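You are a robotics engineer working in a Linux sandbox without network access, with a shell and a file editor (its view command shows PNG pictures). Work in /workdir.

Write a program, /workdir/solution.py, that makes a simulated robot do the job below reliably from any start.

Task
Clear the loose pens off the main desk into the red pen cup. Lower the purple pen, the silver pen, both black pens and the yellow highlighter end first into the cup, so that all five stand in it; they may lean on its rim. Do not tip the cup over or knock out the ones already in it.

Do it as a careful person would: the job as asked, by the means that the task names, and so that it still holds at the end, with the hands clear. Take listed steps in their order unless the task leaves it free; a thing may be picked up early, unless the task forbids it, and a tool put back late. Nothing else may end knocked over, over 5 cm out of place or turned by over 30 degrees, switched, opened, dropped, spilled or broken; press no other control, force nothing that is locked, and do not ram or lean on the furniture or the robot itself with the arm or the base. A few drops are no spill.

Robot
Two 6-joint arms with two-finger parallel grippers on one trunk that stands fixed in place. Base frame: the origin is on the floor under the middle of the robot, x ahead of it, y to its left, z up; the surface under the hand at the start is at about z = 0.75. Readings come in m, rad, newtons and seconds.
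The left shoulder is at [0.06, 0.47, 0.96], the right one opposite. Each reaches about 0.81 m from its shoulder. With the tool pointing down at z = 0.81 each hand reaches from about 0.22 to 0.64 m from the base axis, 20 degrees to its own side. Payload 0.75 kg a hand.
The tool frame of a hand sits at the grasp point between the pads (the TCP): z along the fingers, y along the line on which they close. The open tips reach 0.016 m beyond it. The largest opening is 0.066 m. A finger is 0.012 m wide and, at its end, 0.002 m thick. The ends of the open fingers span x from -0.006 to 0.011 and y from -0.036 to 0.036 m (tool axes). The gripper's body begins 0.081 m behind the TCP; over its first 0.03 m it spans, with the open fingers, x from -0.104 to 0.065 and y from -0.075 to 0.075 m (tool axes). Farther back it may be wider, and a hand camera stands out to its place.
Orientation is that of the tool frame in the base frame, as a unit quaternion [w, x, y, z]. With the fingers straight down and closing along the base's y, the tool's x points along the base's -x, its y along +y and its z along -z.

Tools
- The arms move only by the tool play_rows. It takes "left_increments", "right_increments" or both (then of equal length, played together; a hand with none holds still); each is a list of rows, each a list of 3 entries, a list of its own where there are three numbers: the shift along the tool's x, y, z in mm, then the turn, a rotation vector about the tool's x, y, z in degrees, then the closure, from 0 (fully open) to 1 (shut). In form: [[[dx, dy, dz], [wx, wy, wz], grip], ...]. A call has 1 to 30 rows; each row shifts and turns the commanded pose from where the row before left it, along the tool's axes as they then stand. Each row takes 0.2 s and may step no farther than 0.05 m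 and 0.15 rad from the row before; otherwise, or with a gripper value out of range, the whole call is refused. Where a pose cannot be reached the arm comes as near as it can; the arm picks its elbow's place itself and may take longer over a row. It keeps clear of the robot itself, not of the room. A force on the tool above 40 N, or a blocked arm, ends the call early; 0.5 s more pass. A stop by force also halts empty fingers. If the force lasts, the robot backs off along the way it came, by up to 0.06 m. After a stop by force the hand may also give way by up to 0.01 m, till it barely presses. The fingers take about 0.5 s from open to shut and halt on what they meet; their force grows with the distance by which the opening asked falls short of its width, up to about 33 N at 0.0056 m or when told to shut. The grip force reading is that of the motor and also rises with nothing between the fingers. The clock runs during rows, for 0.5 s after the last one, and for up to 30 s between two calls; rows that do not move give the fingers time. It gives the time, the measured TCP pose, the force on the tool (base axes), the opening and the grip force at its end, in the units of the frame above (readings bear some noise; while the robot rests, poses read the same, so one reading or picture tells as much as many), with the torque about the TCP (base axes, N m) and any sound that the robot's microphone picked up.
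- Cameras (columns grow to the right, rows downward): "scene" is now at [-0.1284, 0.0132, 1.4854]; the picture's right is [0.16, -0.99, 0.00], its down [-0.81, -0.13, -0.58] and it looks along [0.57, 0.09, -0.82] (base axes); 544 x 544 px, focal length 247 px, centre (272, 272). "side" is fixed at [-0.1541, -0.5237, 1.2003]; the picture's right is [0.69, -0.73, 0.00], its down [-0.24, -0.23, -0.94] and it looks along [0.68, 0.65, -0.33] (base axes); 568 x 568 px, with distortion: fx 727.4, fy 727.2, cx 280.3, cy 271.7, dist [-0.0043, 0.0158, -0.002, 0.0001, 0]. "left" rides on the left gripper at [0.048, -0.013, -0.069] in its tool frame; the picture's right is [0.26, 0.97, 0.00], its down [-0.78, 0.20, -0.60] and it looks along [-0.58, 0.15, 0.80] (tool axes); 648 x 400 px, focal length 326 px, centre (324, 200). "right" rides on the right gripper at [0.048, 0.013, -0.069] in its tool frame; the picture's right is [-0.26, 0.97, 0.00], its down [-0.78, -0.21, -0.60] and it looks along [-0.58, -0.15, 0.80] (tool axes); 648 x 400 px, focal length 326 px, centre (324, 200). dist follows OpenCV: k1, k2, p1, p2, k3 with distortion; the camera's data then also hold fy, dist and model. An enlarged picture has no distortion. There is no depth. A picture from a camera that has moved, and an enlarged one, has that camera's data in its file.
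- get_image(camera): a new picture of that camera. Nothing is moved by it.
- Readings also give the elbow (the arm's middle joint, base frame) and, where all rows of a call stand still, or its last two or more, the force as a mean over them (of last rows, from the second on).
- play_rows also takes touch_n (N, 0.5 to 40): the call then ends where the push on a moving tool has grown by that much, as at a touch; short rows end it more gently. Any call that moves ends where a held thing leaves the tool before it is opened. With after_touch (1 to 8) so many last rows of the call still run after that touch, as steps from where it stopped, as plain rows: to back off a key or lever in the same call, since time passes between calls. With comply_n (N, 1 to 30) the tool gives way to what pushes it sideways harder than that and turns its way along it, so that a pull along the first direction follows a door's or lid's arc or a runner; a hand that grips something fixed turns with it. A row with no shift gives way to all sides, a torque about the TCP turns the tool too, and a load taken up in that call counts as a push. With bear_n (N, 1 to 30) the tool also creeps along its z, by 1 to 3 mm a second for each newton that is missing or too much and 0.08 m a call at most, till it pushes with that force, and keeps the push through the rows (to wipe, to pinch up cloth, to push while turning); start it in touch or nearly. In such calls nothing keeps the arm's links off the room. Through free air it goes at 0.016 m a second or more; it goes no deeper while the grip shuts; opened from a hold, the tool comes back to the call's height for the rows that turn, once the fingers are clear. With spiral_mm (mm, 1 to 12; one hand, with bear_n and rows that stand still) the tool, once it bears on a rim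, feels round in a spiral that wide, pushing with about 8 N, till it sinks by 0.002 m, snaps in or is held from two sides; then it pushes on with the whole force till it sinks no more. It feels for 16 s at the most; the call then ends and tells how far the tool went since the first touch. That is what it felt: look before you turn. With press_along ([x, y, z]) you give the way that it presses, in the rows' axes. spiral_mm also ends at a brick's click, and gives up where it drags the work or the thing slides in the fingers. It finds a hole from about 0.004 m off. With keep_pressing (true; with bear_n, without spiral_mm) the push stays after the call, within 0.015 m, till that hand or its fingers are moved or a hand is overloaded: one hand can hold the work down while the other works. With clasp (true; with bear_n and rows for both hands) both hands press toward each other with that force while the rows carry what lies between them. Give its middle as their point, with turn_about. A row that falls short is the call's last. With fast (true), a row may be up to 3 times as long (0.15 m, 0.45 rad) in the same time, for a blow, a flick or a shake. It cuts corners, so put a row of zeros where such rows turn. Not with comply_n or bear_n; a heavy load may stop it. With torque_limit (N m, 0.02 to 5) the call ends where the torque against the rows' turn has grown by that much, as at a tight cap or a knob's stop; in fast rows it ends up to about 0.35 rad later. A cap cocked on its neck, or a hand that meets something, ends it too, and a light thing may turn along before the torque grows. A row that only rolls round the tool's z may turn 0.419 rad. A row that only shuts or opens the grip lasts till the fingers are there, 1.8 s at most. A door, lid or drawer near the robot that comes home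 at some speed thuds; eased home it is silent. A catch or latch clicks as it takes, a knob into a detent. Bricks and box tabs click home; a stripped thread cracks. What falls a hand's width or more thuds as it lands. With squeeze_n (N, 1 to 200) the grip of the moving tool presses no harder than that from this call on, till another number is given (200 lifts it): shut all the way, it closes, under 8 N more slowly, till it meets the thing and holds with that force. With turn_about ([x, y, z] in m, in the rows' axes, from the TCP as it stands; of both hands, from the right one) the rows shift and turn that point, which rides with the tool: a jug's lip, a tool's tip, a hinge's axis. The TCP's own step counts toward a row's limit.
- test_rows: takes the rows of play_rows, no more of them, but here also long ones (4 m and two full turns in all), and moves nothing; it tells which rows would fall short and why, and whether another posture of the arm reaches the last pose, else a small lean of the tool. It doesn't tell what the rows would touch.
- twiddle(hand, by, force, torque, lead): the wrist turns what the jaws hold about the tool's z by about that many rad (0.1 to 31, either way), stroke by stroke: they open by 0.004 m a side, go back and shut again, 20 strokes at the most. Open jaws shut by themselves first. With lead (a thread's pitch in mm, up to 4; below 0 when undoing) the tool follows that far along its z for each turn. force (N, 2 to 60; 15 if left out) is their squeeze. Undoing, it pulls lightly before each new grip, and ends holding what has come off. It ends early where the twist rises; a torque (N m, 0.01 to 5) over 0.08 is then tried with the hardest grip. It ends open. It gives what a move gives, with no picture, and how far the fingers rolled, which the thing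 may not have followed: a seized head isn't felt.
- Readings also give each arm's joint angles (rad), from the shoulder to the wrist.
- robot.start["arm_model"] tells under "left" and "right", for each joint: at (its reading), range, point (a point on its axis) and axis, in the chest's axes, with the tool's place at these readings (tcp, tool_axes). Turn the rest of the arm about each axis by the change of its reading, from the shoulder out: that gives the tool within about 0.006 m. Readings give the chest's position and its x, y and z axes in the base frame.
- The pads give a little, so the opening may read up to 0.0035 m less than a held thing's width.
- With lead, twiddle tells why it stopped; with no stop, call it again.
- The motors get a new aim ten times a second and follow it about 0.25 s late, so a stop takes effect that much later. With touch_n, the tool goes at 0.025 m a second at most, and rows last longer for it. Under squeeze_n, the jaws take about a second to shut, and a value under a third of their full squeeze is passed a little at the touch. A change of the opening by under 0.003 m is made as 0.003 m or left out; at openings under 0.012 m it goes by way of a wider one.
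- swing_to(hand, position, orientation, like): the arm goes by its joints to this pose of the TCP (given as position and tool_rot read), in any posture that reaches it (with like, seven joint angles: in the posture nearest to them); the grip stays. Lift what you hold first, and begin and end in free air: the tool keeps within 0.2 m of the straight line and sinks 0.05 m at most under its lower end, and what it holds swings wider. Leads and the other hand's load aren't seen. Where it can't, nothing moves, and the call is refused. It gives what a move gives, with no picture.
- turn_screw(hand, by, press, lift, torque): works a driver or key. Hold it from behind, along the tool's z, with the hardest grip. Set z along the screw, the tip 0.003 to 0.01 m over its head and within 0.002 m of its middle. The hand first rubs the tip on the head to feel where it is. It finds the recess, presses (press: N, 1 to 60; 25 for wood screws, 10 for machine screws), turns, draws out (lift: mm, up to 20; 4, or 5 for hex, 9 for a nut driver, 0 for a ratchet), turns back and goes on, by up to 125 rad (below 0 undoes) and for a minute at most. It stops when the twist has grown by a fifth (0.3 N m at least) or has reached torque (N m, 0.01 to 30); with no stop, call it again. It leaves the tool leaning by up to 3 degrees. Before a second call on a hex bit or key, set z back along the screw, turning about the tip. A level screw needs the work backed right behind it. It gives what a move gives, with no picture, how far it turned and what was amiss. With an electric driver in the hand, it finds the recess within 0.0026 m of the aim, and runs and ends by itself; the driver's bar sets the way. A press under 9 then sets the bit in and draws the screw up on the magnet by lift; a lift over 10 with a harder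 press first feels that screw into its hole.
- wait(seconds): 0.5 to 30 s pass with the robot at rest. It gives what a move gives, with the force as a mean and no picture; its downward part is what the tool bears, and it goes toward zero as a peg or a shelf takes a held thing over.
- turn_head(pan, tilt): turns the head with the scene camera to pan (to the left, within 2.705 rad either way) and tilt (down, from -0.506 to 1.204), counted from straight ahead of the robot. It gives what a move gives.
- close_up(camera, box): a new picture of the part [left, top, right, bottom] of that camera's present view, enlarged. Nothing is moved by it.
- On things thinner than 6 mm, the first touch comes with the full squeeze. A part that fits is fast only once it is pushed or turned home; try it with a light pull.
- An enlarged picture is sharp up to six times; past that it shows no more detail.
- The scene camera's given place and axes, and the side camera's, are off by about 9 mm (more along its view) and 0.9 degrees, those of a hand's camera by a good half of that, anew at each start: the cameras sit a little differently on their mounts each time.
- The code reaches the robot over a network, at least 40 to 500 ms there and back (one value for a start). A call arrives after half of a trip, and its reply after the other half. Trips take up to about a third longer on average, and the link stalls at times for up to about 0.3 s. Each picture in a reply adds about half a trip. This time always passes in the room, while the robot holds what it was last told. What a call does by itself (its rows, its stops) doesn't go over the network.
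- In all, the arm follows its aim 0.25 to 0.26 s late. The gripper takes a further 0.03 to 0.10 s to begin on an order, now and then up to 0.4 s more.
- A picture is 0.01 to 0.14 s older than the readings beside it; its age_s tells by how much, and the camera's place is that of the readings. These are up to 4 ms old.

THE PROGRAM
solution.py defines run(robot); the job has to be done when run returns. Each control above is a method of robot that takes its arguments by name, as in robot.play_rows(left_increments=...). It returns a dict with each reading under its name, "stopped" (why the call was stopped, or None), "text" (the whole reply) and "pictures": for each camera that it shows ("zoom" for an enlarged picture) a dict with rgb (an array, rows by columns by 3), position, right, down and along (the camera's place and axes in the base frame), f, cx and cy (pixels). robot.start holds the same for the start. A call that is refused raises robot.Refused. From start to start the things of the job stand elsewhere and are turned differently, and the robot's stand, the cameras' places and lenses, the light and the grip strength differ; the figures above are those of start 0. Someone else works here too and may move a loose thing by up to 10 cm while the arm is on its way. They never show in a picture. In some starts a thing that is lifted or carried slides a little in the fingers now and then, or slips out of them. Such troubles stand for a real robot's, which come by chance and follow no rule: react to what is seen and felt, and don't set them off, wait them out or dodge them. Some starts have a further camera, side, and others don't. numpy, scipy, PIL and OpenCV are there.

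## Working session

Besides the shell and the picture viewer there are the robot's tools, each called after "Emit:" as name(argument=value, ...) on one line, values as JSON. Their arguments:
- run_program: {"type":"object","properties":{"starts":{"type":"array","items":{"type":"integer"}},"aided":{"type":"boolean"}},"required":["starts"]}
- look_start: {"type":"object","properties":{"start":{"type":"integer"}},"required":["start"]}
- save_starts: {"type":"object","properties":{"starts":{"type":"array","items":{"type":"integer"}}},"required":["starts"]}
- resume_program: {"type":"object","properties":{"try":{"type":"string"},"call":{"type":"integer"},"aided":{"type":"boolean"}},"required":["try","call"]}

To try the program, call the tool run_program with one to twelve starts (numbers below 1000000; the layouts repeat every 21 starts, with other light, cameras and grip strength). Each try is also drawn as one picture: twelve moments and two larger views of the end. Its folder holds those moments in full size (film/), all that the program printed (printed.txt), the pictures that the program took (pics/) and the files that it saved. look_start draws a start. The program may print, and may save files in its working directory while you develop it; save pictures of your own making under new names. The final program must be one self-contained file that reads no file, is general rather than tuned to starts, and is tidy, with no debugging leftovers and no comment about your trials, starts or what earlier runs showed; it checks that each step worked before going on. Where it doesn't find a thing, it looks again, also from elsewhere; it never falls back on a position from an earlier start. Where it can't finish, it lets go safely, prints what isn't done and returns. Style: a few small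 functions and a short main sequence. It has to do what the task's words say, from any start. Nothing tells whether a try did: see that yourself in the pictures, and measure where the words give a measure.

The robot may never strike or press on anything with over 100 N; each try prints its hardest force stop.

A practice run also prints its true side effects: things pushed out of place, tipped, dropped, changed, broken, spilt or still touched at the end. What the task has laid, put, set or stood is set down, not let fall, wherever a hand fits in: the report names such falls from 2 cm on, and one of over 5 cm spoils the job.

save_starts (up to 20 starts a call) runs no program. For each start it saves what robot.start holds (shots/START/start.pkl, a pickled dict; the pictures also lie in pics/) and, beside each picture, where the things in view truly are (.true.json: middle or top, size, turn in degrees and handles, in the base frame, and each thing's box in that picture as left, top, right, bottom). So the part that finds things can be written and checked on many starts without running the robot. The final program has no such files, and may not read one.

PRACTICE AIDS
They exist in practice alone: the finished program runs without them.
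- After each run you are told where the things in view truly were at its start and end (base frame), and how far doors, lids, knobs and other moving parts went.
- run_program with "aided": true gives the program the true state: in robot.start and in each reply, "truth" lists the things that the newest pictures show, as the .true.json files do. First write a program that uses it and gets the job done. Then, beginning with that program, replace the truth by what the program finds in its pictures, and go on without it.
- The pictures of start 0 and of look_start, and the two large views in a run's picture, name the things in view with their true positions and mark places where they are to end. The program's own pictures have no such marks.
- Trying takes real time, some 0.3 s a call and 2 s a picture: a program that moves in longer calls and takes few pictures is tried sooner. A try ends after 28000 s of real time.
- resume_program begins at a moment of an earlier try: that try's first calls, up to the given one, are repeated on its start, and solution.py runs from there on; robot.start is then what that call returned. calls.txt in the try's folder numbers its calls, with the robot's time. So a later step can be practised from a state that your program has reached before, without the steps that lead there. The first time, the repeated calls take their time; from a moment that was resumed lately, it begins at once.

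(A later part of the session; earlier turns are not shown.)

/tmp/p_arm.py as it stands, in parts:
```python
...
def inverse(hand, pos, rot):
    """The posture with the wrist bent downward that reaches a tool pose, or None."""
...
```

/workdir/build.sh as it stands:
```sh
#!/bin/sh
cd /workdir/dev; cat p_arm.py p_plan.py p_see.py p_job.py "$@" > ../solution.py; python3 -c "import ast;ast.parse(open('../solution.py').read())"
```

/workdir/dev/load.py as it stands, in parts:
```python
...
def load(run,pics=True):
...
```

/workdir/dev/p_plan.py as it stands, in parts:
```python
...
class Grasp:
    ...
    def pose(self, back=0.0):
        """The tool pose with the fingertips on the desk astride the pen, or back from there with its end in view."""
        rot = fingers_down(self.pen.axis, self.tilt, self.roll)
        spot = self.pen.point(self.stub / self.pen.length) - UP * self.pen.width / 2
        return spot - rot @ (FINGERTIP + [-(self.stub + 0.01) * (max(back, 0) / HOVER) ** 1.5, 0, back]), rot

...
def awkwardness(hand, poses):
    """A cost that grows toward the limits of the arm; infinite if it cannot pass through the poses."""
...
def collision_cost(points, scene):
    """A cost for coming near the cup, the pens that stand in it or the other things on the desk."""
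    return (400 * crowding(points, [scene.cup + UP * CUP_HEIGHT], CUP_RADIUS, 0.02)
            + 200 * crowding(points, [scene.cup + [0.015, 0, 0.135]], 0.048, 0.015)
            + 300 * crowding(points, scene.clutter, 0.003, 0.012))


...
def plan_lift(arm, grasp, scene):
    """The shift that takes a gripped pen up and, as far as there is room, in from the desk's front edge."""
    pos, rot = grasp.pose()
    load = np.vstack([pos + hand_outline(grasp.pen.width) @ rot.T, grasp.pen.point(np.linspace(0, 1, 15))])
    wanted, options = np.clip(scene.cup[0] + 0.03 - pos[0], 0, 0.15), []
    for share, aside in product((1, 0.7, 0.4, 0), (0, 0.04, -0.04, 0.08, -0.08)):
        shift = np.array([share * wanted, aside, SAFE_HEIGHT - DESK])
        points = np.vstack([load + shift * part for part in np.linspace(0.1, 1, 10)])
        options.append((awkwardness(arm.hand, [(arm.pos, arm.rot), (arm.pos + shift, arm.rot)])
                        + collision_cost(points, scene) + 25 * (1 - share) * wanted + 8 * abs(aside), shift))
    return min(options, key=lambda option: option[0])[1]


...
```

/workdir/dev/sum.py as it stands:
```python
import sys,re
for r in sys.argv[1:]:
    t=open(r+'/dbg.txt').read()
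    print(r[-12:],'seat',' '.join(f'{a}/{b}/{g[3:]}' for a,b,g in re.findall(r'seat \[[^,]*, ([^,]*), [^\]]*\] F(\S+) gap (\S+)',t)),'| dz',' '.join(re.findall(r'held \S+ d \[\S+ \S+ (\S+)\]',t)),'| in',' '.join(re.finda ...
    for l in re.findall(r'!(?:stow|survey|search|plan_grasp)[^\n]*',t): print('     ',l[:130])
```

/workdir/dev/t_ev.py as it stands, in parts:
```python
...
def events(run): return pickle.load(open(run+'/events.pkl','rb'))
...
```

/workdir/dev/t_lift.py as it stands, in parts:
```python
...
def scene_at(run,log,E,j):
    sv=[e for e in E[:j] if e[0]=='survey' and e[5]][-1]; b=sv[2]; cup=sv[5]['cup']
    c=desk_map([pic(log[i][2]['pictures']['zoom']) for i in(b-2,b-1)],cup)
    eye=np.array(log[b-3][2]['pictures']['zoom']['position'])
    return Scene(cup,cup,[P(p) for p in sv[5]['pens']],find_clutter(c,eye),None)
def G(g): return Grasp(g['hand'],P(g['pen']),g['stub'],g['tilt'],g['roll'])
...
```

```bash
cd /workdir/dev && python3 - <<'EOF'
s=open('p_plan.py').read()
old='''        points = np.vstack([load + shift * part for part in np.linspace(0.1, 1, 10)])
        options.append((awkwardness(arm.hand, [(arm.pos, arm.rot), (arm.pos + shift, arm.rot)])
                        + collision_cost(points, scene) + 25 * (1 - share) * wanted + 8 * abs(aside), shift))
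'''
new='''        steps = np.linspace(0, shift, 11)
        options.append((awkwardness(arm.hand, [(arm.pos + step, arm.rot) for step in steps])
                        + collision_cost(np.vstack(load + steps[1:, None]), scene)
                        + 25 * (1 - share) * wanted + 8 * abs(aside), shift))
'''
assert s.count(old)==1; open('p_plan.py','w').write(s.replace(old,new))
EOF
cat > t_lift2.py <<'EOF'
from t_lift import *
cv2.setNumThreads(1)
out=[]
for run in sorted(glob.glob(sys.argv[1]))[int(sys.argv[2])::2]:
    log=load(run,False); E=events(run)
    for j,e in enumerate(E):
        if e[0]!='plan_lift' or e[3][0] is None or 'joints' not in e[3][0]: continue
        scene=scene_at(run,log,E,j); arm=types.SimpleNamespace(**e[3][0]); grasp=G(e[3][1])
        new=plan_lift(arm,grasp,scene); pos=grasp.pose()[0]
        path=np.array([arm.joints]+[inverse(arm.hand,arm.pos+new*s,arm.rot) for s in np.arange(1,11)/10])
        slip=log[e[2]][2].get('stopped'); 
        out.append((run[-3:],grasp.pen.kind[0],pos,e[5],new,scene.cup,np.abs(np.diff(path,axis=0)).max(),path[:,4].min(),bool(slip),grasp.pen))
pickle.dump([(*o[:-1],dict(centre=o[-1].centre,axis=o[-1].axis)) for o in out],open(f'/tmp/lift{sys.argv[2]}.pkl','wb'))
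EOF
(python3 t_lift2.py '../runs/0[12][890]_*' 0 & python3 t_lift2.py '../runs/0[12][890]_*' 1; wait) 2>&1 | tail -5
python3 - <<'EOF'
import pickle,numpy as np
np.set_printoptions(precision=3,suppress=True,linewidth=200)
L=pickle.load(open('/tmp/lift0.pkl','rb'))+pickle.load(open('/tmp/lift1.pkl','rb')); print(len(L))
for r,k,pos,old,new,cup,dq,q5,slip,pen in sorted(L,key=lambda l:l[0]):
    if np.abs(old-new).max()>1e-3 or slip or pos[0]+new[0]<cup[0]-0.02: print(r,k,pos[:2],'cup',cup[:2],'old',old[:2],'new',new[:2],'dq %.2f q5 %.2f'%(dq,q5),'SLIP' if slip else '')
EOF
```

```text
189
168 y [ 0.389 -0.017] cup [0.568 0.024] old [0.15 0.04] new [0.15 0.04] dq 0.13 q5 0.38 
174 b [ 0.397 -0.252] cup [ 0.581 -0.031] old [0.15 0.  ] new [0.15 0.  ] dq 0.10 q5 0.67 
179 b [ 0.375 -0.284] cup [ 0.445 -0.026] old [0.1  0.04] new [0.1 0. ] dq 0.26 q5 0.29 
179 b [ 0.366 -0.248] cup [ 0.445 -0.027] old [0.044 0.08 ] new [0.109 0.   ] dq 0.35 q5 0.21 SLIP
179 b [ 0.38  -0.206] cup [ 0.445 -0.026] old [0.   0.08] new [0.095 0.   ] dq 0.28 q5 0.24 SLIP
180 b [ 0.37  -0.122] cup [0.577 0.029] old [0.15 0.  ] new [0.15 0.  ] dq 0.09 q5 0.63 
182 b [ 0.37  -0.224] cup [0.573 0.03 ] old [0.15 0.  ] new [0.15 0.  ] dq 0.19 q5 0.38 
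182 y [ 0.376 -0.129] cup [0.574 0.03 ] old [0.15 0.  ] new [0.15 0.  ] dq 0.10 q5 0.69 
185 b [ 0.335 -0.21 ] cup [0.533 0.001] old [0.15 0.  ] new [0.15 0.  ] dq 0.15 q5 0.50 
185 y [ 0.374 -0.032] cup [ 0.532 -0.003] old [0.06 0.08] new [0.06 0.08] dq 0.05 q5 1.08 
187 s [0.452 0.146] cup [0.564 0.048] old [0.057 0.08 ] new [0.057 0.08 ] dq 0.07 q5 1.20 SLIP
187 s [0.436 0.138] cup [0.565 0.048] old [0.105 0.08 ] new [0.105 0.08 ] dq 0.06 q5 1.14 
187 b [ 0.389 -0.125] cup [0.573 0.044] old [ 0.15 -0.04] new [ 0.15 -0.04] dq 0.11 q5 0.98 
187 b [ 0.39  -0.216] cup [0.575 0.045] old [0.15 0.  ] new [0.15 0.  ] dq 0.18 q5 0.39 
187 y [ 0.445 -0.055] cup [0.576 0.043] old [ 0.105 -0.08 ] new [ 0.105 -0.08 ] dq 0.05 q5 0.92 
189 y [ 0.375 -0.026] cup [0.54 0.02] old [0.105 0.   ] new [0.105 0.   ] dq 0.10 q5 0.38 
195 b [ 0.372 -0.249] cup [ 0.553 -0.035] old [0.15 0.  ] new [0.15 0.  ] dq 0.10 q5 0.69 
197 s [0.4   0.144] cup [0.495 0.046] old [ 0.05 -0.04] new [ 0.05 -0.04] dq 0.08 q5 0.51 
197 b [ 0.388 -0.076] cup [0.497 0.045] old [0. 0.] new [0. 0.] dq 0.05 q5 0.62 
199 s [0.393 0.039] cup [ 0.48  -0.026] old [0.047 0.   ] new [0.047 0.   ] dq 0.05 q5 0.66 
199 b [ 0.411 -0.208] cup [ 0.481 -0.027] old [0.1 0. ] new [0.1 0. ] dq 0.14 q5 0.41 SLIP
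201 b [ 0.384 -0.11 ] cup [0.585 0.042] old [0.15 0.  ] new [0.15 0.  ] dq 0.10 q5 0.62 
203 b [ 0.376 -0.221] cup [0.571 0.036] old [0.15 0.  ] new [0.15 0.  ] dq 0.18 q5 0.38 
203 y [ 0.386 -0.126] cup [0.568 0.035] old [0.15 0.  ] new [0.15 0.  ] dq 0.10 q5 0.70 
208 s [0.455 0.144] cup [0.572 0.049] old [0.059 0.08 ] new [0.059 0.08 ] dq 0.06 q5 1.12 
208 b [ 0.4   -0.131] cup [0.572 0.049] old [ 0.15 -0.04] new [ 0.15 -0.04] dq 0.11 q5 0.99 
208 b [ 0.407 -0.226] cup [0.578 0.049] old [0.15 0.  ] new [0.15 0.  ] dq 0.12 q5 0.43 
210 y [ 0.377 -0.028] cup [0.542 0.014] old [0.105 0.   ] new [0.105 0.   ] dq 0.11 q5 0.40 SLIP
211 b [ 0.395 -0.13 ] cup [0.523 0.019] old [0.15 0.  ] new [0.15 0.  ] dq 0.11 q5 0.56 SLIP
211 b [ 0.379 -0.211] cup [0.533 0.017] old [0.15 0.  ] new [0.15 0.  ] dq 0.12 q5 0.52 SLIP
212 b [ 0.579 -0.194] cup [0.563 0.017] old [0.014 0.   ] new [0.014 0.   ] dq 0.05 q5 0.49 SLIP
214 y [ 0.325 -0.133] cup [ 0.431 -0.018] old [0. 0.] new [0.136 0.   ] dq 0.24 q5 0.29 SLIP
215 b [ 0.373 -0.283] cup [ 0.544 -0.014] old [0.15 0.04] new [0.15 0.  ] dq 0.25 q5 0.33 
216 b [ 0.385 -0.244] cup [ 0.558 -0.028] old [0.15 0.  ] new [0.15 0.  ] dq 0.10 q5 0.68 
218 s [0.422 0.146] cup [0.511 0.045] old [0.048 0.   ] new [0.048 0.   ] dq 0.07 q5 0.51 
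218 b [ 0.401 -0.075] cup [0.511 0.045] old [0. 0.] new [0. 0.] dq 0.05 q5 0.59 
218 b [ 0.543 -0.178] cup [0.511 0.045] old [0. 0.] new [0. 0.] dq 0.05 q5 0.73 SLIP
220 s [0.398 0.047] cup [ 0.486 -0.015] old [0.047 0.   ] new [0.047 0.   ] dq 0.06 q5 0.66 
221 b [ 0.364 -0.257] cup [ 0.439 -0.005] old [0.105 0.04 ] new [0.105 0.   ] dq 0.25 q5 0.31 
```

```bash
cd /workdir && ./build.sh logger.py
```

```text
(no output)
```

Emit:
run_program(starts=[222,223,224,225,226,227,228,229,230,231,232,235])

```text
start 222: the program ran to its end; ended at 660 s after 392 calls; force stops 0; side effects: none; picture: runs/021_start222/film.png
truly, at the start (base frame, m): pen middle [0.495, 0.191, 0.755], turned 25.0 degrees; red pen cup top [0.577, 0.018, 0.753], turned 65.0 degrees; pen middle [0.562, 0.111, 0.755], turned -167.0 degrees; pen middle [0.426, -0.136, 0.755], turned 179.0 degrees; pen cup middle [0.577, 0.018, 0.795], turned 65.0 degrees; pen middle [0.485, -0.232, 0.755], turned -31.0 degrees; highlighter middle [0.549, -0.083, 0.757], turned -179.0 degrees; cable tray box middle [0.465, 0.398, 0.771], turned -91.0 degrees
truly, at the end (base frame, m): pen middle [0.55, 0.017, 0.818], turned 53.0 degrees; red pen cup top [0.571, 0.015, 0.753], turned 63.0 degrees; pen middle [0.581, 0.03, 0.817], turned 107.0 degrees; pen middle [0.558, 0.011, 0.815], turned -127.0 degrees; pen cup middle [0.571, 0.015, 0.795], turned 63.0 degrees; pen middle [0.561, 0.0, 0.818], turned 59.0 degrees; highlighter middle [0.572, 0.035, 0.812], turned 156.0 degrees; cable tray box middle [0.465, 0.398, 0.771], turned -91.0 degrees; monitor arm elbow middle [0.758, -0.485, 1.02], turned to 0.0 degrees (shut -30.0, open 20.0); cat figure middle [0.69, 0.445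, 0.797], turned -90.0 degrees; desk bowl middle [0.69, 0.455, 0.785], turned -90.0 degrees
truly, parts that move: monitor arm elbow turns from -30 (shut) to 20 (open) degrees: 0 at the start, 0 to 0 on the way, 0 at the end; desk monitor turns from -25 (shut) to 25 (open) degrees: 0 at the start, 0 to 0 on the way, 0 at the end
black: stopped in row 6 (right hand): the held thing left the tool; the commanded pose is now the measured one
All five pens stand in the cup.

start 223: the program ran to its end; ended at 589 s after 306 calls; force stops 0; side effects: none; picture: runs/021_start223/film.png
truly, at the start (base frame, m): pen middle [0.456, 0.136, 0.755], turned -11.0 degrees; red pen cup top [0.489, -0.022, 0.753], turned -42.0 degrees; pen middle [0.451, 0.064, 0.755], turned -8.0 degrees; pen middle [0.366, -0.19, 0.755], turned -150.0 degrees; pen cup middle [0.489, -0.022, 0.795], turned -42.0 degrees; pen middle [0.41, -0.27, 0.755], turned 0.0 degrees; highlighter middle [0.462, -0.121, 0.757], turned -1.0 degrees; cable tray box middle [0.415, 0.348, 0.771], turned -91.0 degrees; monitor lead middle [0.665, -0.207, 0.782]; monitor arm elbow middle [0.708, -0.535, 1.02], turned to 0.0 degrees (shut -30.0, open 20.0); desk monitor middle [0.817, -0.368, 1.023], turned to 0.0 degrees (shut -25.0, open 25.0); keyboard middle [0.755, -0.305, 0.761], turned 90.0 degrees
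truly, at the end (base frame, m): pen middle [0.511, -0.021, 0.821], turned -145.0 degrees; red pen cup top [0.488, -0.02, 0.753], turned -42.0 degrees; pen middle [0.497, -0.004, 0.817], turned -169.0 degrees; pen middle [0.485, -0.007, 0.817], turned 54.0 degrees; pen cup middle [0.488, -0.02, 0.795], turned -42.0 degrees; pen middle [0.478, -0.001, 0.819], turned -124.0 degrees; highlighter middle [0.491, -0.021, 0.811], turned -120.0 degrees; cable tray box middle [0.415, 0.348, 0.771], turned -91.0 degrees; cat figure middle [0.64, 0.395, 0.797], turned -90.0 degrees; desk bowl middle [0.64, 0.405, 0.785], turned -90.0 degrees; monitor arm elbow middle [0.708, -0.535, 1.02], turned to 0.0 degrees (shut -30.0, open 20.0); monitor lead middle [0.665, -0.207, 0.782]; desk monitor middle [0.817, -0.368, 1.023], turned to 0.0 degrees (shut -25.0, open 25.0)
truly, parts that move: monitor arm elbow turns from -30 (shut) to 20 (open) degrees: 0 at the start, 0 to 0 on the way, 0 at the end; desk monitor turns from -25 (shut) to 25 (open) degrees: 0 at the start, 0 to 0 on the way, 0 at the end
All five pens stand in the cup.

start 224: the program ran to its end; ended at 545 s after 329 calls; force stops 0; side effects: none; picture: runs/021_start224/film.png
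truly, at the start (base frame, m): pen middle [0.448, 0.15, 0.755], turned -176.0 degrees; red pen cup top [0.557, 0.042, 0.753], turned 106.0 degrees; pen middle [0.454, 0.117, 0.755], turned -2.0 degrees; pen middle [0.443, -0.172, 0.755], turned -7.0 degrees; pen cup middle [0.557, 0.042, 0.795], turned 106.0 degrees; pen middle [0.423, -0.211, 0.755], turned -175.0 degrees; highlighter middle [0.419, -0.122, 0.757], turned -3.0 degrees; cable tray box middle [0.465, 0.398, 0.771], turned -91.0 degrees
truly, at the end (base frame, m): pen middle [0.584, 0.067, 0.82], turned -19.0 degrees; red pen cup top [0.566, 0.05, 0.753], turned 106.0 degrees; pen middle [0.582, 0.038, 0.817], turned -162.0 degrees; pen middle [0.561, 0.066, 0.816], turned -24.0 degrees; pen cup middle [0.566, 0.05, 0.795], turned 106.0 degrees; pen middle [0.546, 0.055, 0.82], turned 138.0 degrees; highlighter middle [0.571, 0.047, 0.814], turned -6.0 degrees; cable tray box middle [0.465, 0.398, 0.771], turned -91.0 degrees; monitor arm elbow middle [0.758, -0.485, 1.02], turned to 0.0 degrees (shut -30.0, open 20.0); cat figure middle [0.69, 0.445, 0.797], turned -90.0 degrees; desk bowl middle [0.69, 0.455, 0.785], turned -90.0 degrees
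truly, parts that move: monitor arm elbow turns from -30 (shut) to 20 (open) degrees: 0 at the start, 0 to 0 on the way, 0 at the end; desk monitor turns from -25 (shut) to 25 (open) degrees: 0 at the start, 0 to 0 on the way, 0 at the end
black: stopped in row 10 (right hand): the held thing left the tool; the commanded pose is now the measured one
All five pens stand in the cup.

start 225: the program ran to its end; ended at 604 s after 308 calls; force stops 0; side effects: none; picture: runs/021_start225/film.png
truly, at the start (base frame, m): pen middle [0.51, 0.173, 0.755], turned -151.0 degrees; red pen cup top [0.472, 0.037, 0.753], turned -29.0 degrees; pen middle [0.45, 0.11, 0.755], turned 0.0 degrees; pen middle [0.535, -0.151, 0.755], turned -5.0 degrees; pen cup middle [0.472, 0.037, 0.795], turned -29.0 degrees; pen middle [0.468, -0.229, 0.755], turned -14.0 degrees; highlighter middle [0.462, -0.087, 0.757], turned 3.0 degrees
truly, at the end (base frame, m): pen middle [0.481, 0.038, 0.816], turned 72.0 degrees; red pen cup top [0.476, 0.031, 0.753], turned -25.0 degrees; pen middle [0.497, 0.023, 0.821], turned 156.0 degrees; pen middle [0.454, 0.038, 0.819], turned -77.0 degrees; pen cup middle [0.476, 0.031, 0.795], turned -25.0 degrees; pen middle [0.478, 0.05, 0.817], turned -46.0 degrees; highlighter middle [0.465, 0.039, 0.813], turned -80.0 degrees; cable tray box middle [0.465, 0.398, 0.771], turned -91.0 degrees; monitor arm elbow middle [0.758, -0.485, 1.02], turned to 0.0 degrees (shut -30.0, open 20.0); cat figure middle [0.69, 0.445, 0.797], turned -90.0 degrees; desk bowl middle [0.69, 0.455, 0.785], turned -90.0 degrees
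truly, parts that move: monitor arm elbow turns from -30 (shut) to 20 (open) degrees: 0 at the start, 0 to 0 on the way, 0 at the end; desk monitor turns from -25 (shut) to 25 (open) degrees: 0 at the start, 0 to 0 on the way, 0 at the end
All five pens stand in the cup.

start 226: the program ran to its end; ended at 568 s after 285 calls; force stops 0; side effects: none; picture: runs/021_start226/film.png
truly, at the start (base frame, m): pen middle [0.478, 0.18, 0.755], turned -172.0 degrees; red pen cup top [0.47, 0.064, 0.753], turned -106.0 degrees; pen middle [0.529, 0.134, 0.755], turned -175.0 degrees; pen middle [0.421, -0.137, 0.755], turned -9.0 degrees; pen cup middle [0.47, 0.064, 0.795], turned -106.0 degrees; pen middle [0.482, -0.214, 0.755], turned -169.0 degrees; highlighter middle [0.472, -0.047, 0.757], turned -6.0 degrees; cable tray box middle [0.465, 0.398, 0.771], turned -91.0 degrees
truly, at the end (base frame, m): pen middle [0.508, 0.078, 0.818], turned -35.0 degrees; red pen cup top [0.489, 0.072, 0.753], turned -109.0 degrees; pen middle [0.509, 0.06, 0.821], turned -22.0 degrees; pen middle [0.487, 0.09, 0.817], turned -133.0 degrees; pen cup middle [0.489, 0.072, 0.795], turned -109.0 degrees; pen middle [0.498, 0.09, 0.819], turned 36.0 degrees; highlighter middle [0.478, 0.061, 0.814], turned 155.0 degrees; cable tray box middle [0.465, 0.398, 0.771], turned -91.0 degrees; monitor arm elbow middle [0.758, -0.485, 1.02], turned to 0.0 degrees (shut -30.0, open 20.0); cat figure middle [0.69, 0.445, 0.797], turned -90.0 degrees; desk bowl middle [0.69, 0.455, 0.785], turned -90.0 degrees
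truly, parts that move: monitor arm elbow turns from -30 (shut) to 20 (open) degrees: 0 at the start, 0 to 0 on the way, 0 at the end; desk monitor turns from -25 (shut) to 25 (open) degrees: 0 at the start, 0 to 0 on the way, 0 at the end
All five pens stand in the cup.

start 227: the program ran to its end; ended at 605 s after 318 calls; force stops 0; side effects: none; picture: runs/021_start227/film.png
truly, at the start (base frame, m): pen middle [0.41, 0.13, 0.755], turned 0.0 degrees; red pen cup top [0.525, -0.024, 0.753], turned 124.0 degrees; pen middle [0.46, 0.088, 0.755], turned -10.0 degrees; pen middle [0.402, -0.202, 0.755], turned -176.0 degrees; pen cup middle [0.525, -0.024, 0.795], turned 124.0 degrees; pen middle [0.38, -0.25, 0.755], turned -15.0 degrees; highlighter middle [0.353, -0.097, 0.757], turned 65.0 degrees; cable tray box middle [0.415, 0.348, 0.771], turned -91.0 degrees; monitor lead middle [0.665, -0.207, 0.782]
truly, at the end (base frame, m): pen middle [0.557, -0.006, 0.823], turned -73.0 degrees; red pen cup top [0.534, -0.021, 0.753], turned 130.0 degrees; pen middle [0.542, -0.003, 0.82], turned -118.0 degrees; pen middle [0.533, -0.012, 0.815], turned 86.0 degrees; pen cup middle [0.534, -0.021, 0.795], turned 130.0 degrees; pen middle [0.523, -0.01, 0.816], turned -93.0 degrees; highlighter middle [0.558, -0.022, 0.814], turned 58.0 degrees; cable tray box middle [0.415, 0.348, 0.771], turned -91.0 degrees; cat figure middle [0.64, 0.395, 0.797], turned -90.0 degrees; desk bowl middle [0.64, 0.405, 0.785], turned -90.0 degrees; monitor arm elbow middle [0.708, -0.535, 1.02], turned to 0.0 degrees (shut -30.0, open 20.0); monitor lead middle [0.665, -0.207, 0.782]; desk monitor middle [0.817, -0.369, 1.023], turned to 0.0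 degrees (shut -25.0, open 25.0)
truly, parts that move: monitor arm elbow turns from -30 (shut) to 20 (open) degrees: 0 at the start, 0 to 0 on the way, 0 at the end; desk monitor turns from -25 (shut) to 25 (open) degrees: 0 at the start, 0 to 0 on the way, 0 at the end
All five pens stand in the cup.

start 228: the program ran to its end; ended at 597 s after 338 calls; force stops 0; side effects: none; picture: runs/021_start228/film.png
truly, at the start (base frame, m): pen middle [0.535, 0.132, 0.755], turned -45.0 degrees; red pen cup top [0.513, -0.007, 0.753], turned -157.0 degrees; pen middle [0.5, 0.06, 0.755], turned 0.0 degrees; pen middle [0.51, -0.2, 0.755], turned 0.0 degrees; pen cup middle [0.513, -0.007, 0.795], turned -157.0 degrees; pen middle [0.55, -0.242, 0.755], turned -180.0 degrees; highlighter middle [0.487, -0.126, 0.757], turned 120.0 degrees; cable tray box middle [0.515, 0.348, 0.771], turned -91.0 degrees
truly, at the end (base frame, m): pen middle [0.521, -0.014, 0.817], turned 116.0 degrees; red pen cup top [0.504, -0.009, 0.753], turned -160.0 degrees; pen middle [0.496, -0.031, 0.819], turned 133.0 degrees; pen middle [0.505, 0.008, 0.818], turned -121.0 degrees; pen cup middle [0.504, -0.009, 0.795], turned -160.0 degrees; pen middle [0.492, 0.0, 0.816], turned 100.0 degrees; highlighter middle [0.506, -0.008, 0.811], turned -75.0 degrees; cable tray box middle [0.515, 0.348, 0.771], turned -91.0 degrees; cat figure middle [0.74, 0.395, 0.797], turned -90.0 degrees
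truly, parts that move: desk monitor turns from -25 (shut) to 25 (open) degrees: 0 at the start, 0 to 0 on the way, 0 at the end
All five pens stand in the cup.

start 229: the program ran to its end; ended at 627 s after 388 calls; force stops 0; side effects: none; picture: runs/021_start229/film.png
truly, at the start (base frame, m): pen middle [0.562, 0.242, 0.755], turned 91.0 degrees; red pen cup top [0.568, 0.041, 0.753], turned -165.0 degrees; pen middle [0.427, 0.105, 0.755], turned -132.0 degrees; pen middle [0.441, -0.159, 0.755], turned 147.0 degrees; pen cup middle [0.568, 0.041, 0.795], turned -165.0 degrees; pen middle [0.445, -0.225, 0.755], turned 2.0 degrees; highlighter middle [0.496, -0.072, 0.757], turned 169.0 degrees; cable tray box middle [0.465, 0.398, 0.771], turned -91.0 degrees
truly, at the end (base frame, m): pen middle [0.567, 0.014, 0.816], turned -172.0 degrees; red pen cup top [0.555, 0.022, 0.753], turned -161.0 degrees; pen middle [0.54, 0.031, 0.816], turned 16.0 degrees; pen middle [0.538, 0.011, 0.818], turned -93.0 degrees; pen cup middle [0.555, 0.022, 0.795], turned -161.0 degrees; pen middle [0.547, 0.011, 0.815], turned 86.0 degrees; highlighter middle [0.558, 0.025, 0.814], turned -180.0 degrees; cable tray box middle [0.465, 0.398, 0.771], turned -91.0 degrees; monitor arm elbow middle [0.758, -0.485, 1.02], turned to 0.0 degrees (shut -30.0, open 20.0); cat figure middle [0.69, 0.445, 0.797], turned -90.0 degrees; desk bowl middle [0.69, 0.455, 0.785], turned -90.0 degrees
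truly, parts that move: monitor arm elbow turns from -30 (shut) to 20 (open) degrees: 0 at the start, 0 to 0 on the way, 0 at the end; desk monitor turns from -25 (shut) to 25 (open) degrees: 0 at the start, 0 to 0 on the way, 0 at the end
black: stopped in row 7 (right hand): the held thing left the tool; the commanded pose is now the measured one
All five pens stand in the cup.

start 230: the program ran to its end; ended at 689 s after 371 calls; force stops 1, the hardest at 50 N; side effects: none; picture: runs/021_start230/film.png
truly, at the start (base frame, m): pen middle [0.384, 0.108, 0.755], turned -16.0 degrees; red pen cup top [0.423, -0.039, 0.753], turned -139.0 degrees; pen middle [0.399, 0.055, 0.755], turned 175.0 degrees; pen middle [0.385, -0.204, 0.755], turned -176.0 degrees; pen cup middle [0.423, -0.039, 0.795], turned -139.0 degrees; pen middle [0.509, -0.301, 0.755], turned 151.0 degrees; highlighter middle [0.487, -0.143, 0.757], turned 174.0 degrees; cable tray box middle [0.415, 0.348, 0.771], turned -91.0 degrees
truly, at the end (base frame, m): pen middle [0.445, -0.034, 0.818], turned 153.0 degrees; red pen cup top [0.427, -0.044, 0.753], turned -137.0 degrees; pen middle [0.439, -0.059, 0.817], turned 1.0 degrees; pen middle [0.43, -0.032, 0.815], turned -74.0 degrees; pen cup middle [0.427, -0.044, 0.795], turned -137.0 degrees; pen middle [0.409, -0.026, 0.821], turned 69.0 degrees; highlighter middle [0.421, -0.039, 0.814], turned -135.0 degrees; cable tray box middle [0.415, 0.348, 0.771], turned -91.0 degrees; cat figure middle [0.64, 0.395, 0.797], turned -90.0 degrees; monitor arm elbow middle [0.708, -0.535, 1.02], turned to 0.0 degrees (shut -30.0, open 20.0); desk bowl middle [0.64, 0.405, 0.785], turned -90.0 degrees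; monitor lead middle [0.665, -0.207, 0.782]; desk monitor middle [0.817, -0.368, 1.023], turned to 0.0 degrees (shut -25.0, open 25.0)
truly, parts that move: monitor arm elbow turns from -30 (shut) to 20 (open) degrees: 0 at the start, 0 to 0 on the way, 0 at the end; desk monitor turns from -25 (shut) to 25 (open) degrees: 0 at the start, 0 to 0 on the way, 0 at the end
purple: the pen is not where it was
black: stopped in row 1 (right hand): the force on the tool passed its limit at 50 N (the readings are from after the stop); the commanded pose is now the measured one
All five pens stand in the cup.

start 231: the program ran to its end; ended at 503 s after 313 calls; force stops 0; side effects: none; picture: runs/021_start231/film.png
truly, at the start (base frame, m): pen middle [0.49, 0.186, 0.755], turned -154.0 degrees; red pen cup top [0.543, 0.026, 0.753], turned 44.0 degrees; pen middle [0.45, 0.11, 0.755], turned 0.0 degrees; pen middle [0.478, -0.154, 0.755], turned -6.0 degrees; pen cup middle [0.543, 0.026, 0.795], turned 44.0 degrees; pen middle [0.435, -0.215, 0.755], turned 165.0 degrees; highlighter middle [0.392, -0.06, 0.757], turned 107.0 degrees; cable tray box middle [0.465, 0.398, 0.771], turned -91.0 degrees
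truly, at the end (base frame, m): pen middle [0.555, 0.017, 0.815], turned -36.0 degrees; red pen cup top [0.547, 0.024, 0.753], turned 43.0 degrees; pen middle [0.55, 0.003, 0.818], turned 157.0 degrees; pen middle [0.524, 0.018, 0.822], turned 6.0 degrees; pen cup middle [0.547, 0.024, 0.795], turned 43.0 degrees; pen middle [0.523, 0.033, 0.823], turned 122.0 degrees; highlighter middle [0.549, 0.036, 0.814], turned 58.0 degrees; cable tray box middle [0.465, 0.398, 0.771], turned -91.0 degrees; monitor arm elbow middle [0.758, -0.485, 1.02], turned to 0.0 degrees (shut -30.0, open 20.0); cat figure middle [0.69, 0.445, 0.797], turned -90.0 degrees; desk bowl middle [0.69, 0.455, 0.785], turned -90.0 degrees
truly, parts that move: monitor arm elbow turns from -30 (shut) to 20 (open) degrees: 0 at the start, 0 to 0 on the way, 0 at the end; desk monitor turns from -25 (shut) to 25 (open) degrees: 0 at the start, 0 to 0 on the way, 0 at the end
All five pens stand in the cup.

start 232: the program ran to its end; ended at 731 s after 358 calls; force stops 0; side effects: none; picture: runs/021_start232/film.png
truly, at the start (base frame, m): pen middle [0.436, 0.142, 0.755], turned -171.0 degrees; red pen cup top [0.528, 0.015, 0.753], turned 149.0 degrees; pen middle [0.501, 0.103, 0.755], turned 2.0 degrees; pen middle [0.451, -0.141, 0.755], turned 178.0 degrees; pen cup middle [0.528, 0.015, 0.795], turned 149.0 degrees; pen middle [0.424, -0.219, 0.755], turned -171.0 degrees; highlighter middle [0.409, -0.061, 0.757], turned 34.0 degrees
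truly, at the end (base frame, m): pen middle [0.537, 0.041, 0.824], turned 88.0 degrees; red pen cup top [0.529, 0.015, 0.753], turned 149.0 degrees; pen middle [0.547, 0.007, 0.817], turned -152.0 degrees; pen middle [0.526, 0.031, 0.816], turned 145.0 degrees; pen cup middle [0.529, 0.015, 0.795], turned 149.0 degrees; pen middle [0.551, 0.019, 0.821], turned 39.0 degrees; highlighter middle [0.522, 0.019, 0.814], turned -104.0 degrees; cable tray box middle [0.465, 0.398, 0.771], turned -91.0 degrees; monitor arm elbow middle [0.758, -0.485, 1.02], turned to 0.0 degrees (shut -30.0, open 20.0); cat figure middle [0.69, 0.445, 0.797], turned -90.0 degrees; desk bowl middle [0.69, 0.455, 0.785], turned -90.0 degrees
truly, parts that move: desk monitor turns from -25 (shut) to 25 (open) degrees: 0 at the start, 0 to 0 on the way, 0 at the end; monitor arm elbow turns from -30 (shut) to 20 (open) degrees: 0 at the start, 0 to 0 on the way, 0 at the end
silver: the pen is not where it was
All five pens stand in the cup.

start 235: the program ran to its end; ended at 645 s after 331 calls; force stops 1, the hardest at 43 N; side effects: none; picture: runs/021_start235/film.png
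truly, at the start (base frame, m): pen middle [0.518, 0.114, 0.755], turned 108.0 degrees; red pen cup top [0.446, -0.021, 0.753], turned -150.0 degrees; pen middle [0.411, 0.078, 0.755], turned -154.0 degrees; pen middle [0.424, -0.195, 0.755], turned -9.0 degrees; pen cup middle [0.446, -0.021, 0.795], turned -150.0 degrees; pen middle [0.395, -0.258, 0.755], turned -162.0 degrees; highlighter middle [0.382, -0.123, 0.757], turned 21.0 degrees; cable tray box middle [0.415, 0.348, 0.771], turned -91.0 degrees
truly, at the end (base frame, m): pen middle [0.465, -0.008, 0.817], turned 9.0 degrees; red pen cup top [0.456, -0.024, 0.753], turned -148.0 degrees; pen middle [0.466, -0.04, 0.817], turned -7.0 degrees; pen middle [0.476, -0.032, 0.818], turned -148.0 degrees; pen cup middle [0.456, -0.024, 0.795], turned -148.0 degrees; pen middle [0.478, -0.02, 0.822], turned 35.0 degrees; highlighter middle [0.459, -0.019, 0.814], turned -129.0 degrees; cable tray box middle [0.415, 0.348, 0.771], turned -91.0 degrees; cat figure middle [0.64, 0.395, 0.797], turned -90.0 degrees; desk bowl middle [0.64, 0.405, 0.785], turned -90.0 degrees; monitor arm elbow middle [0.708, -0.535, 1.02], turned to 0.0 degrees (shut -30.0, open 20.0); monitor lead middle [0.665, -0.207, 0.782]; desk monitor middle [0.817, -0.369, 1.023], turned to 0.0 degrees (shut -25.0, open 25.0)
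truly, parts that move: monitor arm elbow turns from -30 (shut) to 20 (open) degrees: 0 at the start, 0 to 0 on the way, 0 at the end; desk monitor turns from -25 (shut) to 25 (open) degrees: 0 at the start, 0 to 0 on the way, 0 at the end
black: stopped in row 4 (right hand): the force on the tool passed its limit at 43 N (the readings are from after the stop); the commanded pose is now the measured one
All five pens stand in the cup.
```

```bash
cd /workdir && python3 dev/sum.py runs/021_* | cut -c1-250; echo; grep -n -B4 -A3 'passed its' runs/021_start230/dbg.txt runs/021_start235/dbg.txt | cut -c1-330
```

```text
021_start222 seat -0.2/7/09 -0.3/6/09 -1.7/8/09 -1.0/9/09 -1.0/8/09 -0.9/6/14 | dz 2 1 0 0 1 -1 1 0 -3 | in 3 4 -2 26 29 42 44 37 36 | drop 0 0 0 0 0 | cup ['[564, 7]', '[558, 5]']
      !stow call 156 pic 40: stopped in row 6 (right hand): the held thing left the tool; the commanded pose is now the measured one
021_start223 seat -0.3/9/091 0.1/9/091 0.1/14/091 0.1/9/091 -0.2/8/141 | dz 2 0 -8 -8 -7 | in -10 -12 -5 -2 -3 | drop 0 0 0 0 0 | cup ['[484, -32]', '[483, -31]']
021_start224 seat -1.3/8/09 -0.6/9/091 -0.3/8/091 -0.5/9/091 -0.3/10/091 -1.1/7/14 | dz -4 -1 -4 -4 -9 | in 1 -1 -6 -4 -9 | drop 0 0 0 0 0 | cup ['[549, 36]', '[558, 43]']
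      !stow call 209 pic 50: stopped in row 10 (right hand): the held thing left the tool; the commanded pose is now the measured one
021_start225 seat -1.7/11/082 0.0/6/091 -0.2/9/091 -0.5/13/091 -0.8/8/141 | dz -2 -7 -5 1 -4 -4 | in 3 2 80 -3 -1 1 | drop 0 0 0 0 0 | cup ['[502, 36]', '[506, 30]']
021_start226 seat -0.1/10/092 -1.9/9/081 -0.4/10/092 0.0/4/092 0.2/4/14 | dz -6 -17 -3 0 -3 | in 4 14 0 0 -0 | drop 0 0 0 0 0 | cup ['[478, 67]', '[498, 76]']
021_start227 seat -0.3/12/09 -1.0/8/09 -0.4/14/094 -0.5/14/094 -0.3/9/14 | dz 5 5 -4 -4 -1 -10 4 -2 | in -11 -11 2 4 20 16 | drop 0 0 0 0 0 | cup ['[544, -24]', '[553, -22]']
021_start228 seat -1.0/7/091 -0.7/8/091 -0.5/6/091 -0.2/10/091 -0.3/11/14 | dz -5 -7 -6 -4 -6 0 -2 | in -5 -7 -3 3 31 34 34 | drop 0 0 0 0 0 | cup ['[508, 13]', '[499, 11]']
021_start229 seat -1.9/5/09 -0.8/9/09 -0.5/9/09 -0.3/7/09 0.0/10/09 -0.7/5/141 | dz 4 6 -1 -2 1 -2 -2 0 0 | in -6 116 -4 23 3 -1 41 52 7 | drop 0 0 0 0 0 | cup ['[580, 50]', '[566, 30]']
      !stow call 236 pic 52: stopped in row 7 (right hand): the held thing left the tool; the commanded pose is now the measured one
021_start230 seat -0.1/12/092 0.0/9/09 -0.2/12/09 -0.4/10/09 -0.3/4/124 | dz -3 0 -2 -4 -1 -5 | in -1 -2 -2 131 1 -7 | drop 0 0 0 0 0 | cup ['[409, -48]', '[413, -53]']
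      !stow call 22 pic 10: the pen is not where it was
      !stow call 240 pic 60: stopped in row 1 (right hand): the force on the tool passed its limit at 50 N (the readings are from after 
021_start231 seat 0.0/9/092 -0.1/7/092 -0.8/9/092 -0.4/10/092 0.2/11/14 | dz -5 -8 2 1 -2 -2 | in 9 4 4 1 54 15 | drop 0 0 0 0 0 | cup ['[569, 29]', '[573, 27]']
021_start232 seat -1.6/8/092 -0.4/9/092 -0.1/12/092 -0.1/9/092 -0.5/8/139 | dz 6 1 4 0 0 2 4 0 | in 134 8 28 2 116 3 -0 -4 | drop 0 0 0 0 0 | cup ['[552, 21]', '[554, 21]']
      !stow call 89 pic 25: the pen is not where it was
021_start235 seat 0.0/5/09 -0.4/7/09 0.0/9/09 -0.4/17/09 -1.2/5/139 | dz -2 -2 0 2 -4 -2 | in -1 -2 -1 -1 -2 | drop 0 0 0 0 0 | cup ['[453, -10]', '[463, -12]']
      !stow call 203 pic 49: stopped in row 4 (right hand): the force on the tool passed its limit at 43 N (the readings are from after 

runs/021_start230/dbg.txt-24- |down -2 [-2, 2, -1] F-4 |released 
runs/021_start230/dbg.txt-25-SURVEY t 375 cup [409, -47] yb
runs/021_start230/dbg.txt-26-PLAN black right stub 25 tilt 30 roll 0 at [ 0.291 -0.213] az 4 cost 4.0 call 205
runs/021_start230/dbg.txt-27-   offset [11, 8, 0] p55
runs/021_start230/dbg.txt:28: |p57 0.71[14, 4] -0d |p58 0.79[0, 1] -0d |p59 0.85[-2, -1] -0d |down -0 [0, 1, 0] F-3 |p60 0.76[-1, 0] -0d  !pinch call 227 pic 60: stopped in row 1 (right hand): the force on the tool passed its limit at 50 N (the readings are from after the
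runs/021_start230/dbg.txt:29:  !pick call 227 pic 60: stopped in row 1 (right hand): the force on the tool passed its limit at 50 N (the readings are from after the
runs/021_start230/dbg.txt:30: |down -0 [2, 2, 0] F-3  !stow call 240 pic 60: stopped in row 1 (right hand): the force on the tool passed its limit at 50 N (the readings are from after the
runs/021_start230/dbg.txt-31-SURVEY t 451 cup [409, -47] yb
runs/021_start230/dbg.txt-32-PLAN black right stub 25 tilt 20 roll 0 at [ 0.429 -0.21 ] az -180 cost 5.4 call 247
runs/021_start230/dbg.txt-33-   offset [9, 8, 0] p65
--
runs/021_start235/dbg.txt-18- |down -1 [0, 2, 0] F-5 |released 
runs/021_start235/dbg.txt-19-SURVEY t 358 cup [454, -10] yb
runs/021_start235/dbg.txt-20-PLAN black right stub 25 tilt 30 roll -7 at [ 0.322 -0.267] az 16 cost 5.3 call 182
runs/021_start235/dbg.txt-21-   offset [1, -16, 0] p45
runs/021_start235/dbg.txt:22: |p47 0.70[4, 12] 8d |p48 0.78[-4, 2] -0d |p49 0.78[-2, -1] -0d  !descend call 202 pic 49: stopped in row 4 (right hand): the force on the tool passed its limit at 43 N (the readings are from after the
runs/021_start235/dbg.txt:23:  !pick call 202 pic 49: stopped in row 4 (right hand): the force on the tool passed its limit at 43 N (the readings are from after the
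runs/021_start235/dbg.txt:24:  !stow call 203 pic 49: stopped in row 4 (right hand): the force on the tool passed its limit at 43 N (the readings are from after the
runs/021_start235/dbg.txt-25-SURVEY t 412 cup [454, -10] yb
runs/021_start235/dbg.txt-26-PLAN black right stub 25 tilt 10 roll 0 at [ 0.322 -0.267] az 16 cost 5.7 call 210
runs/021_start235/dbg.txt-27-   offset [-3, -23, 0] p56
```

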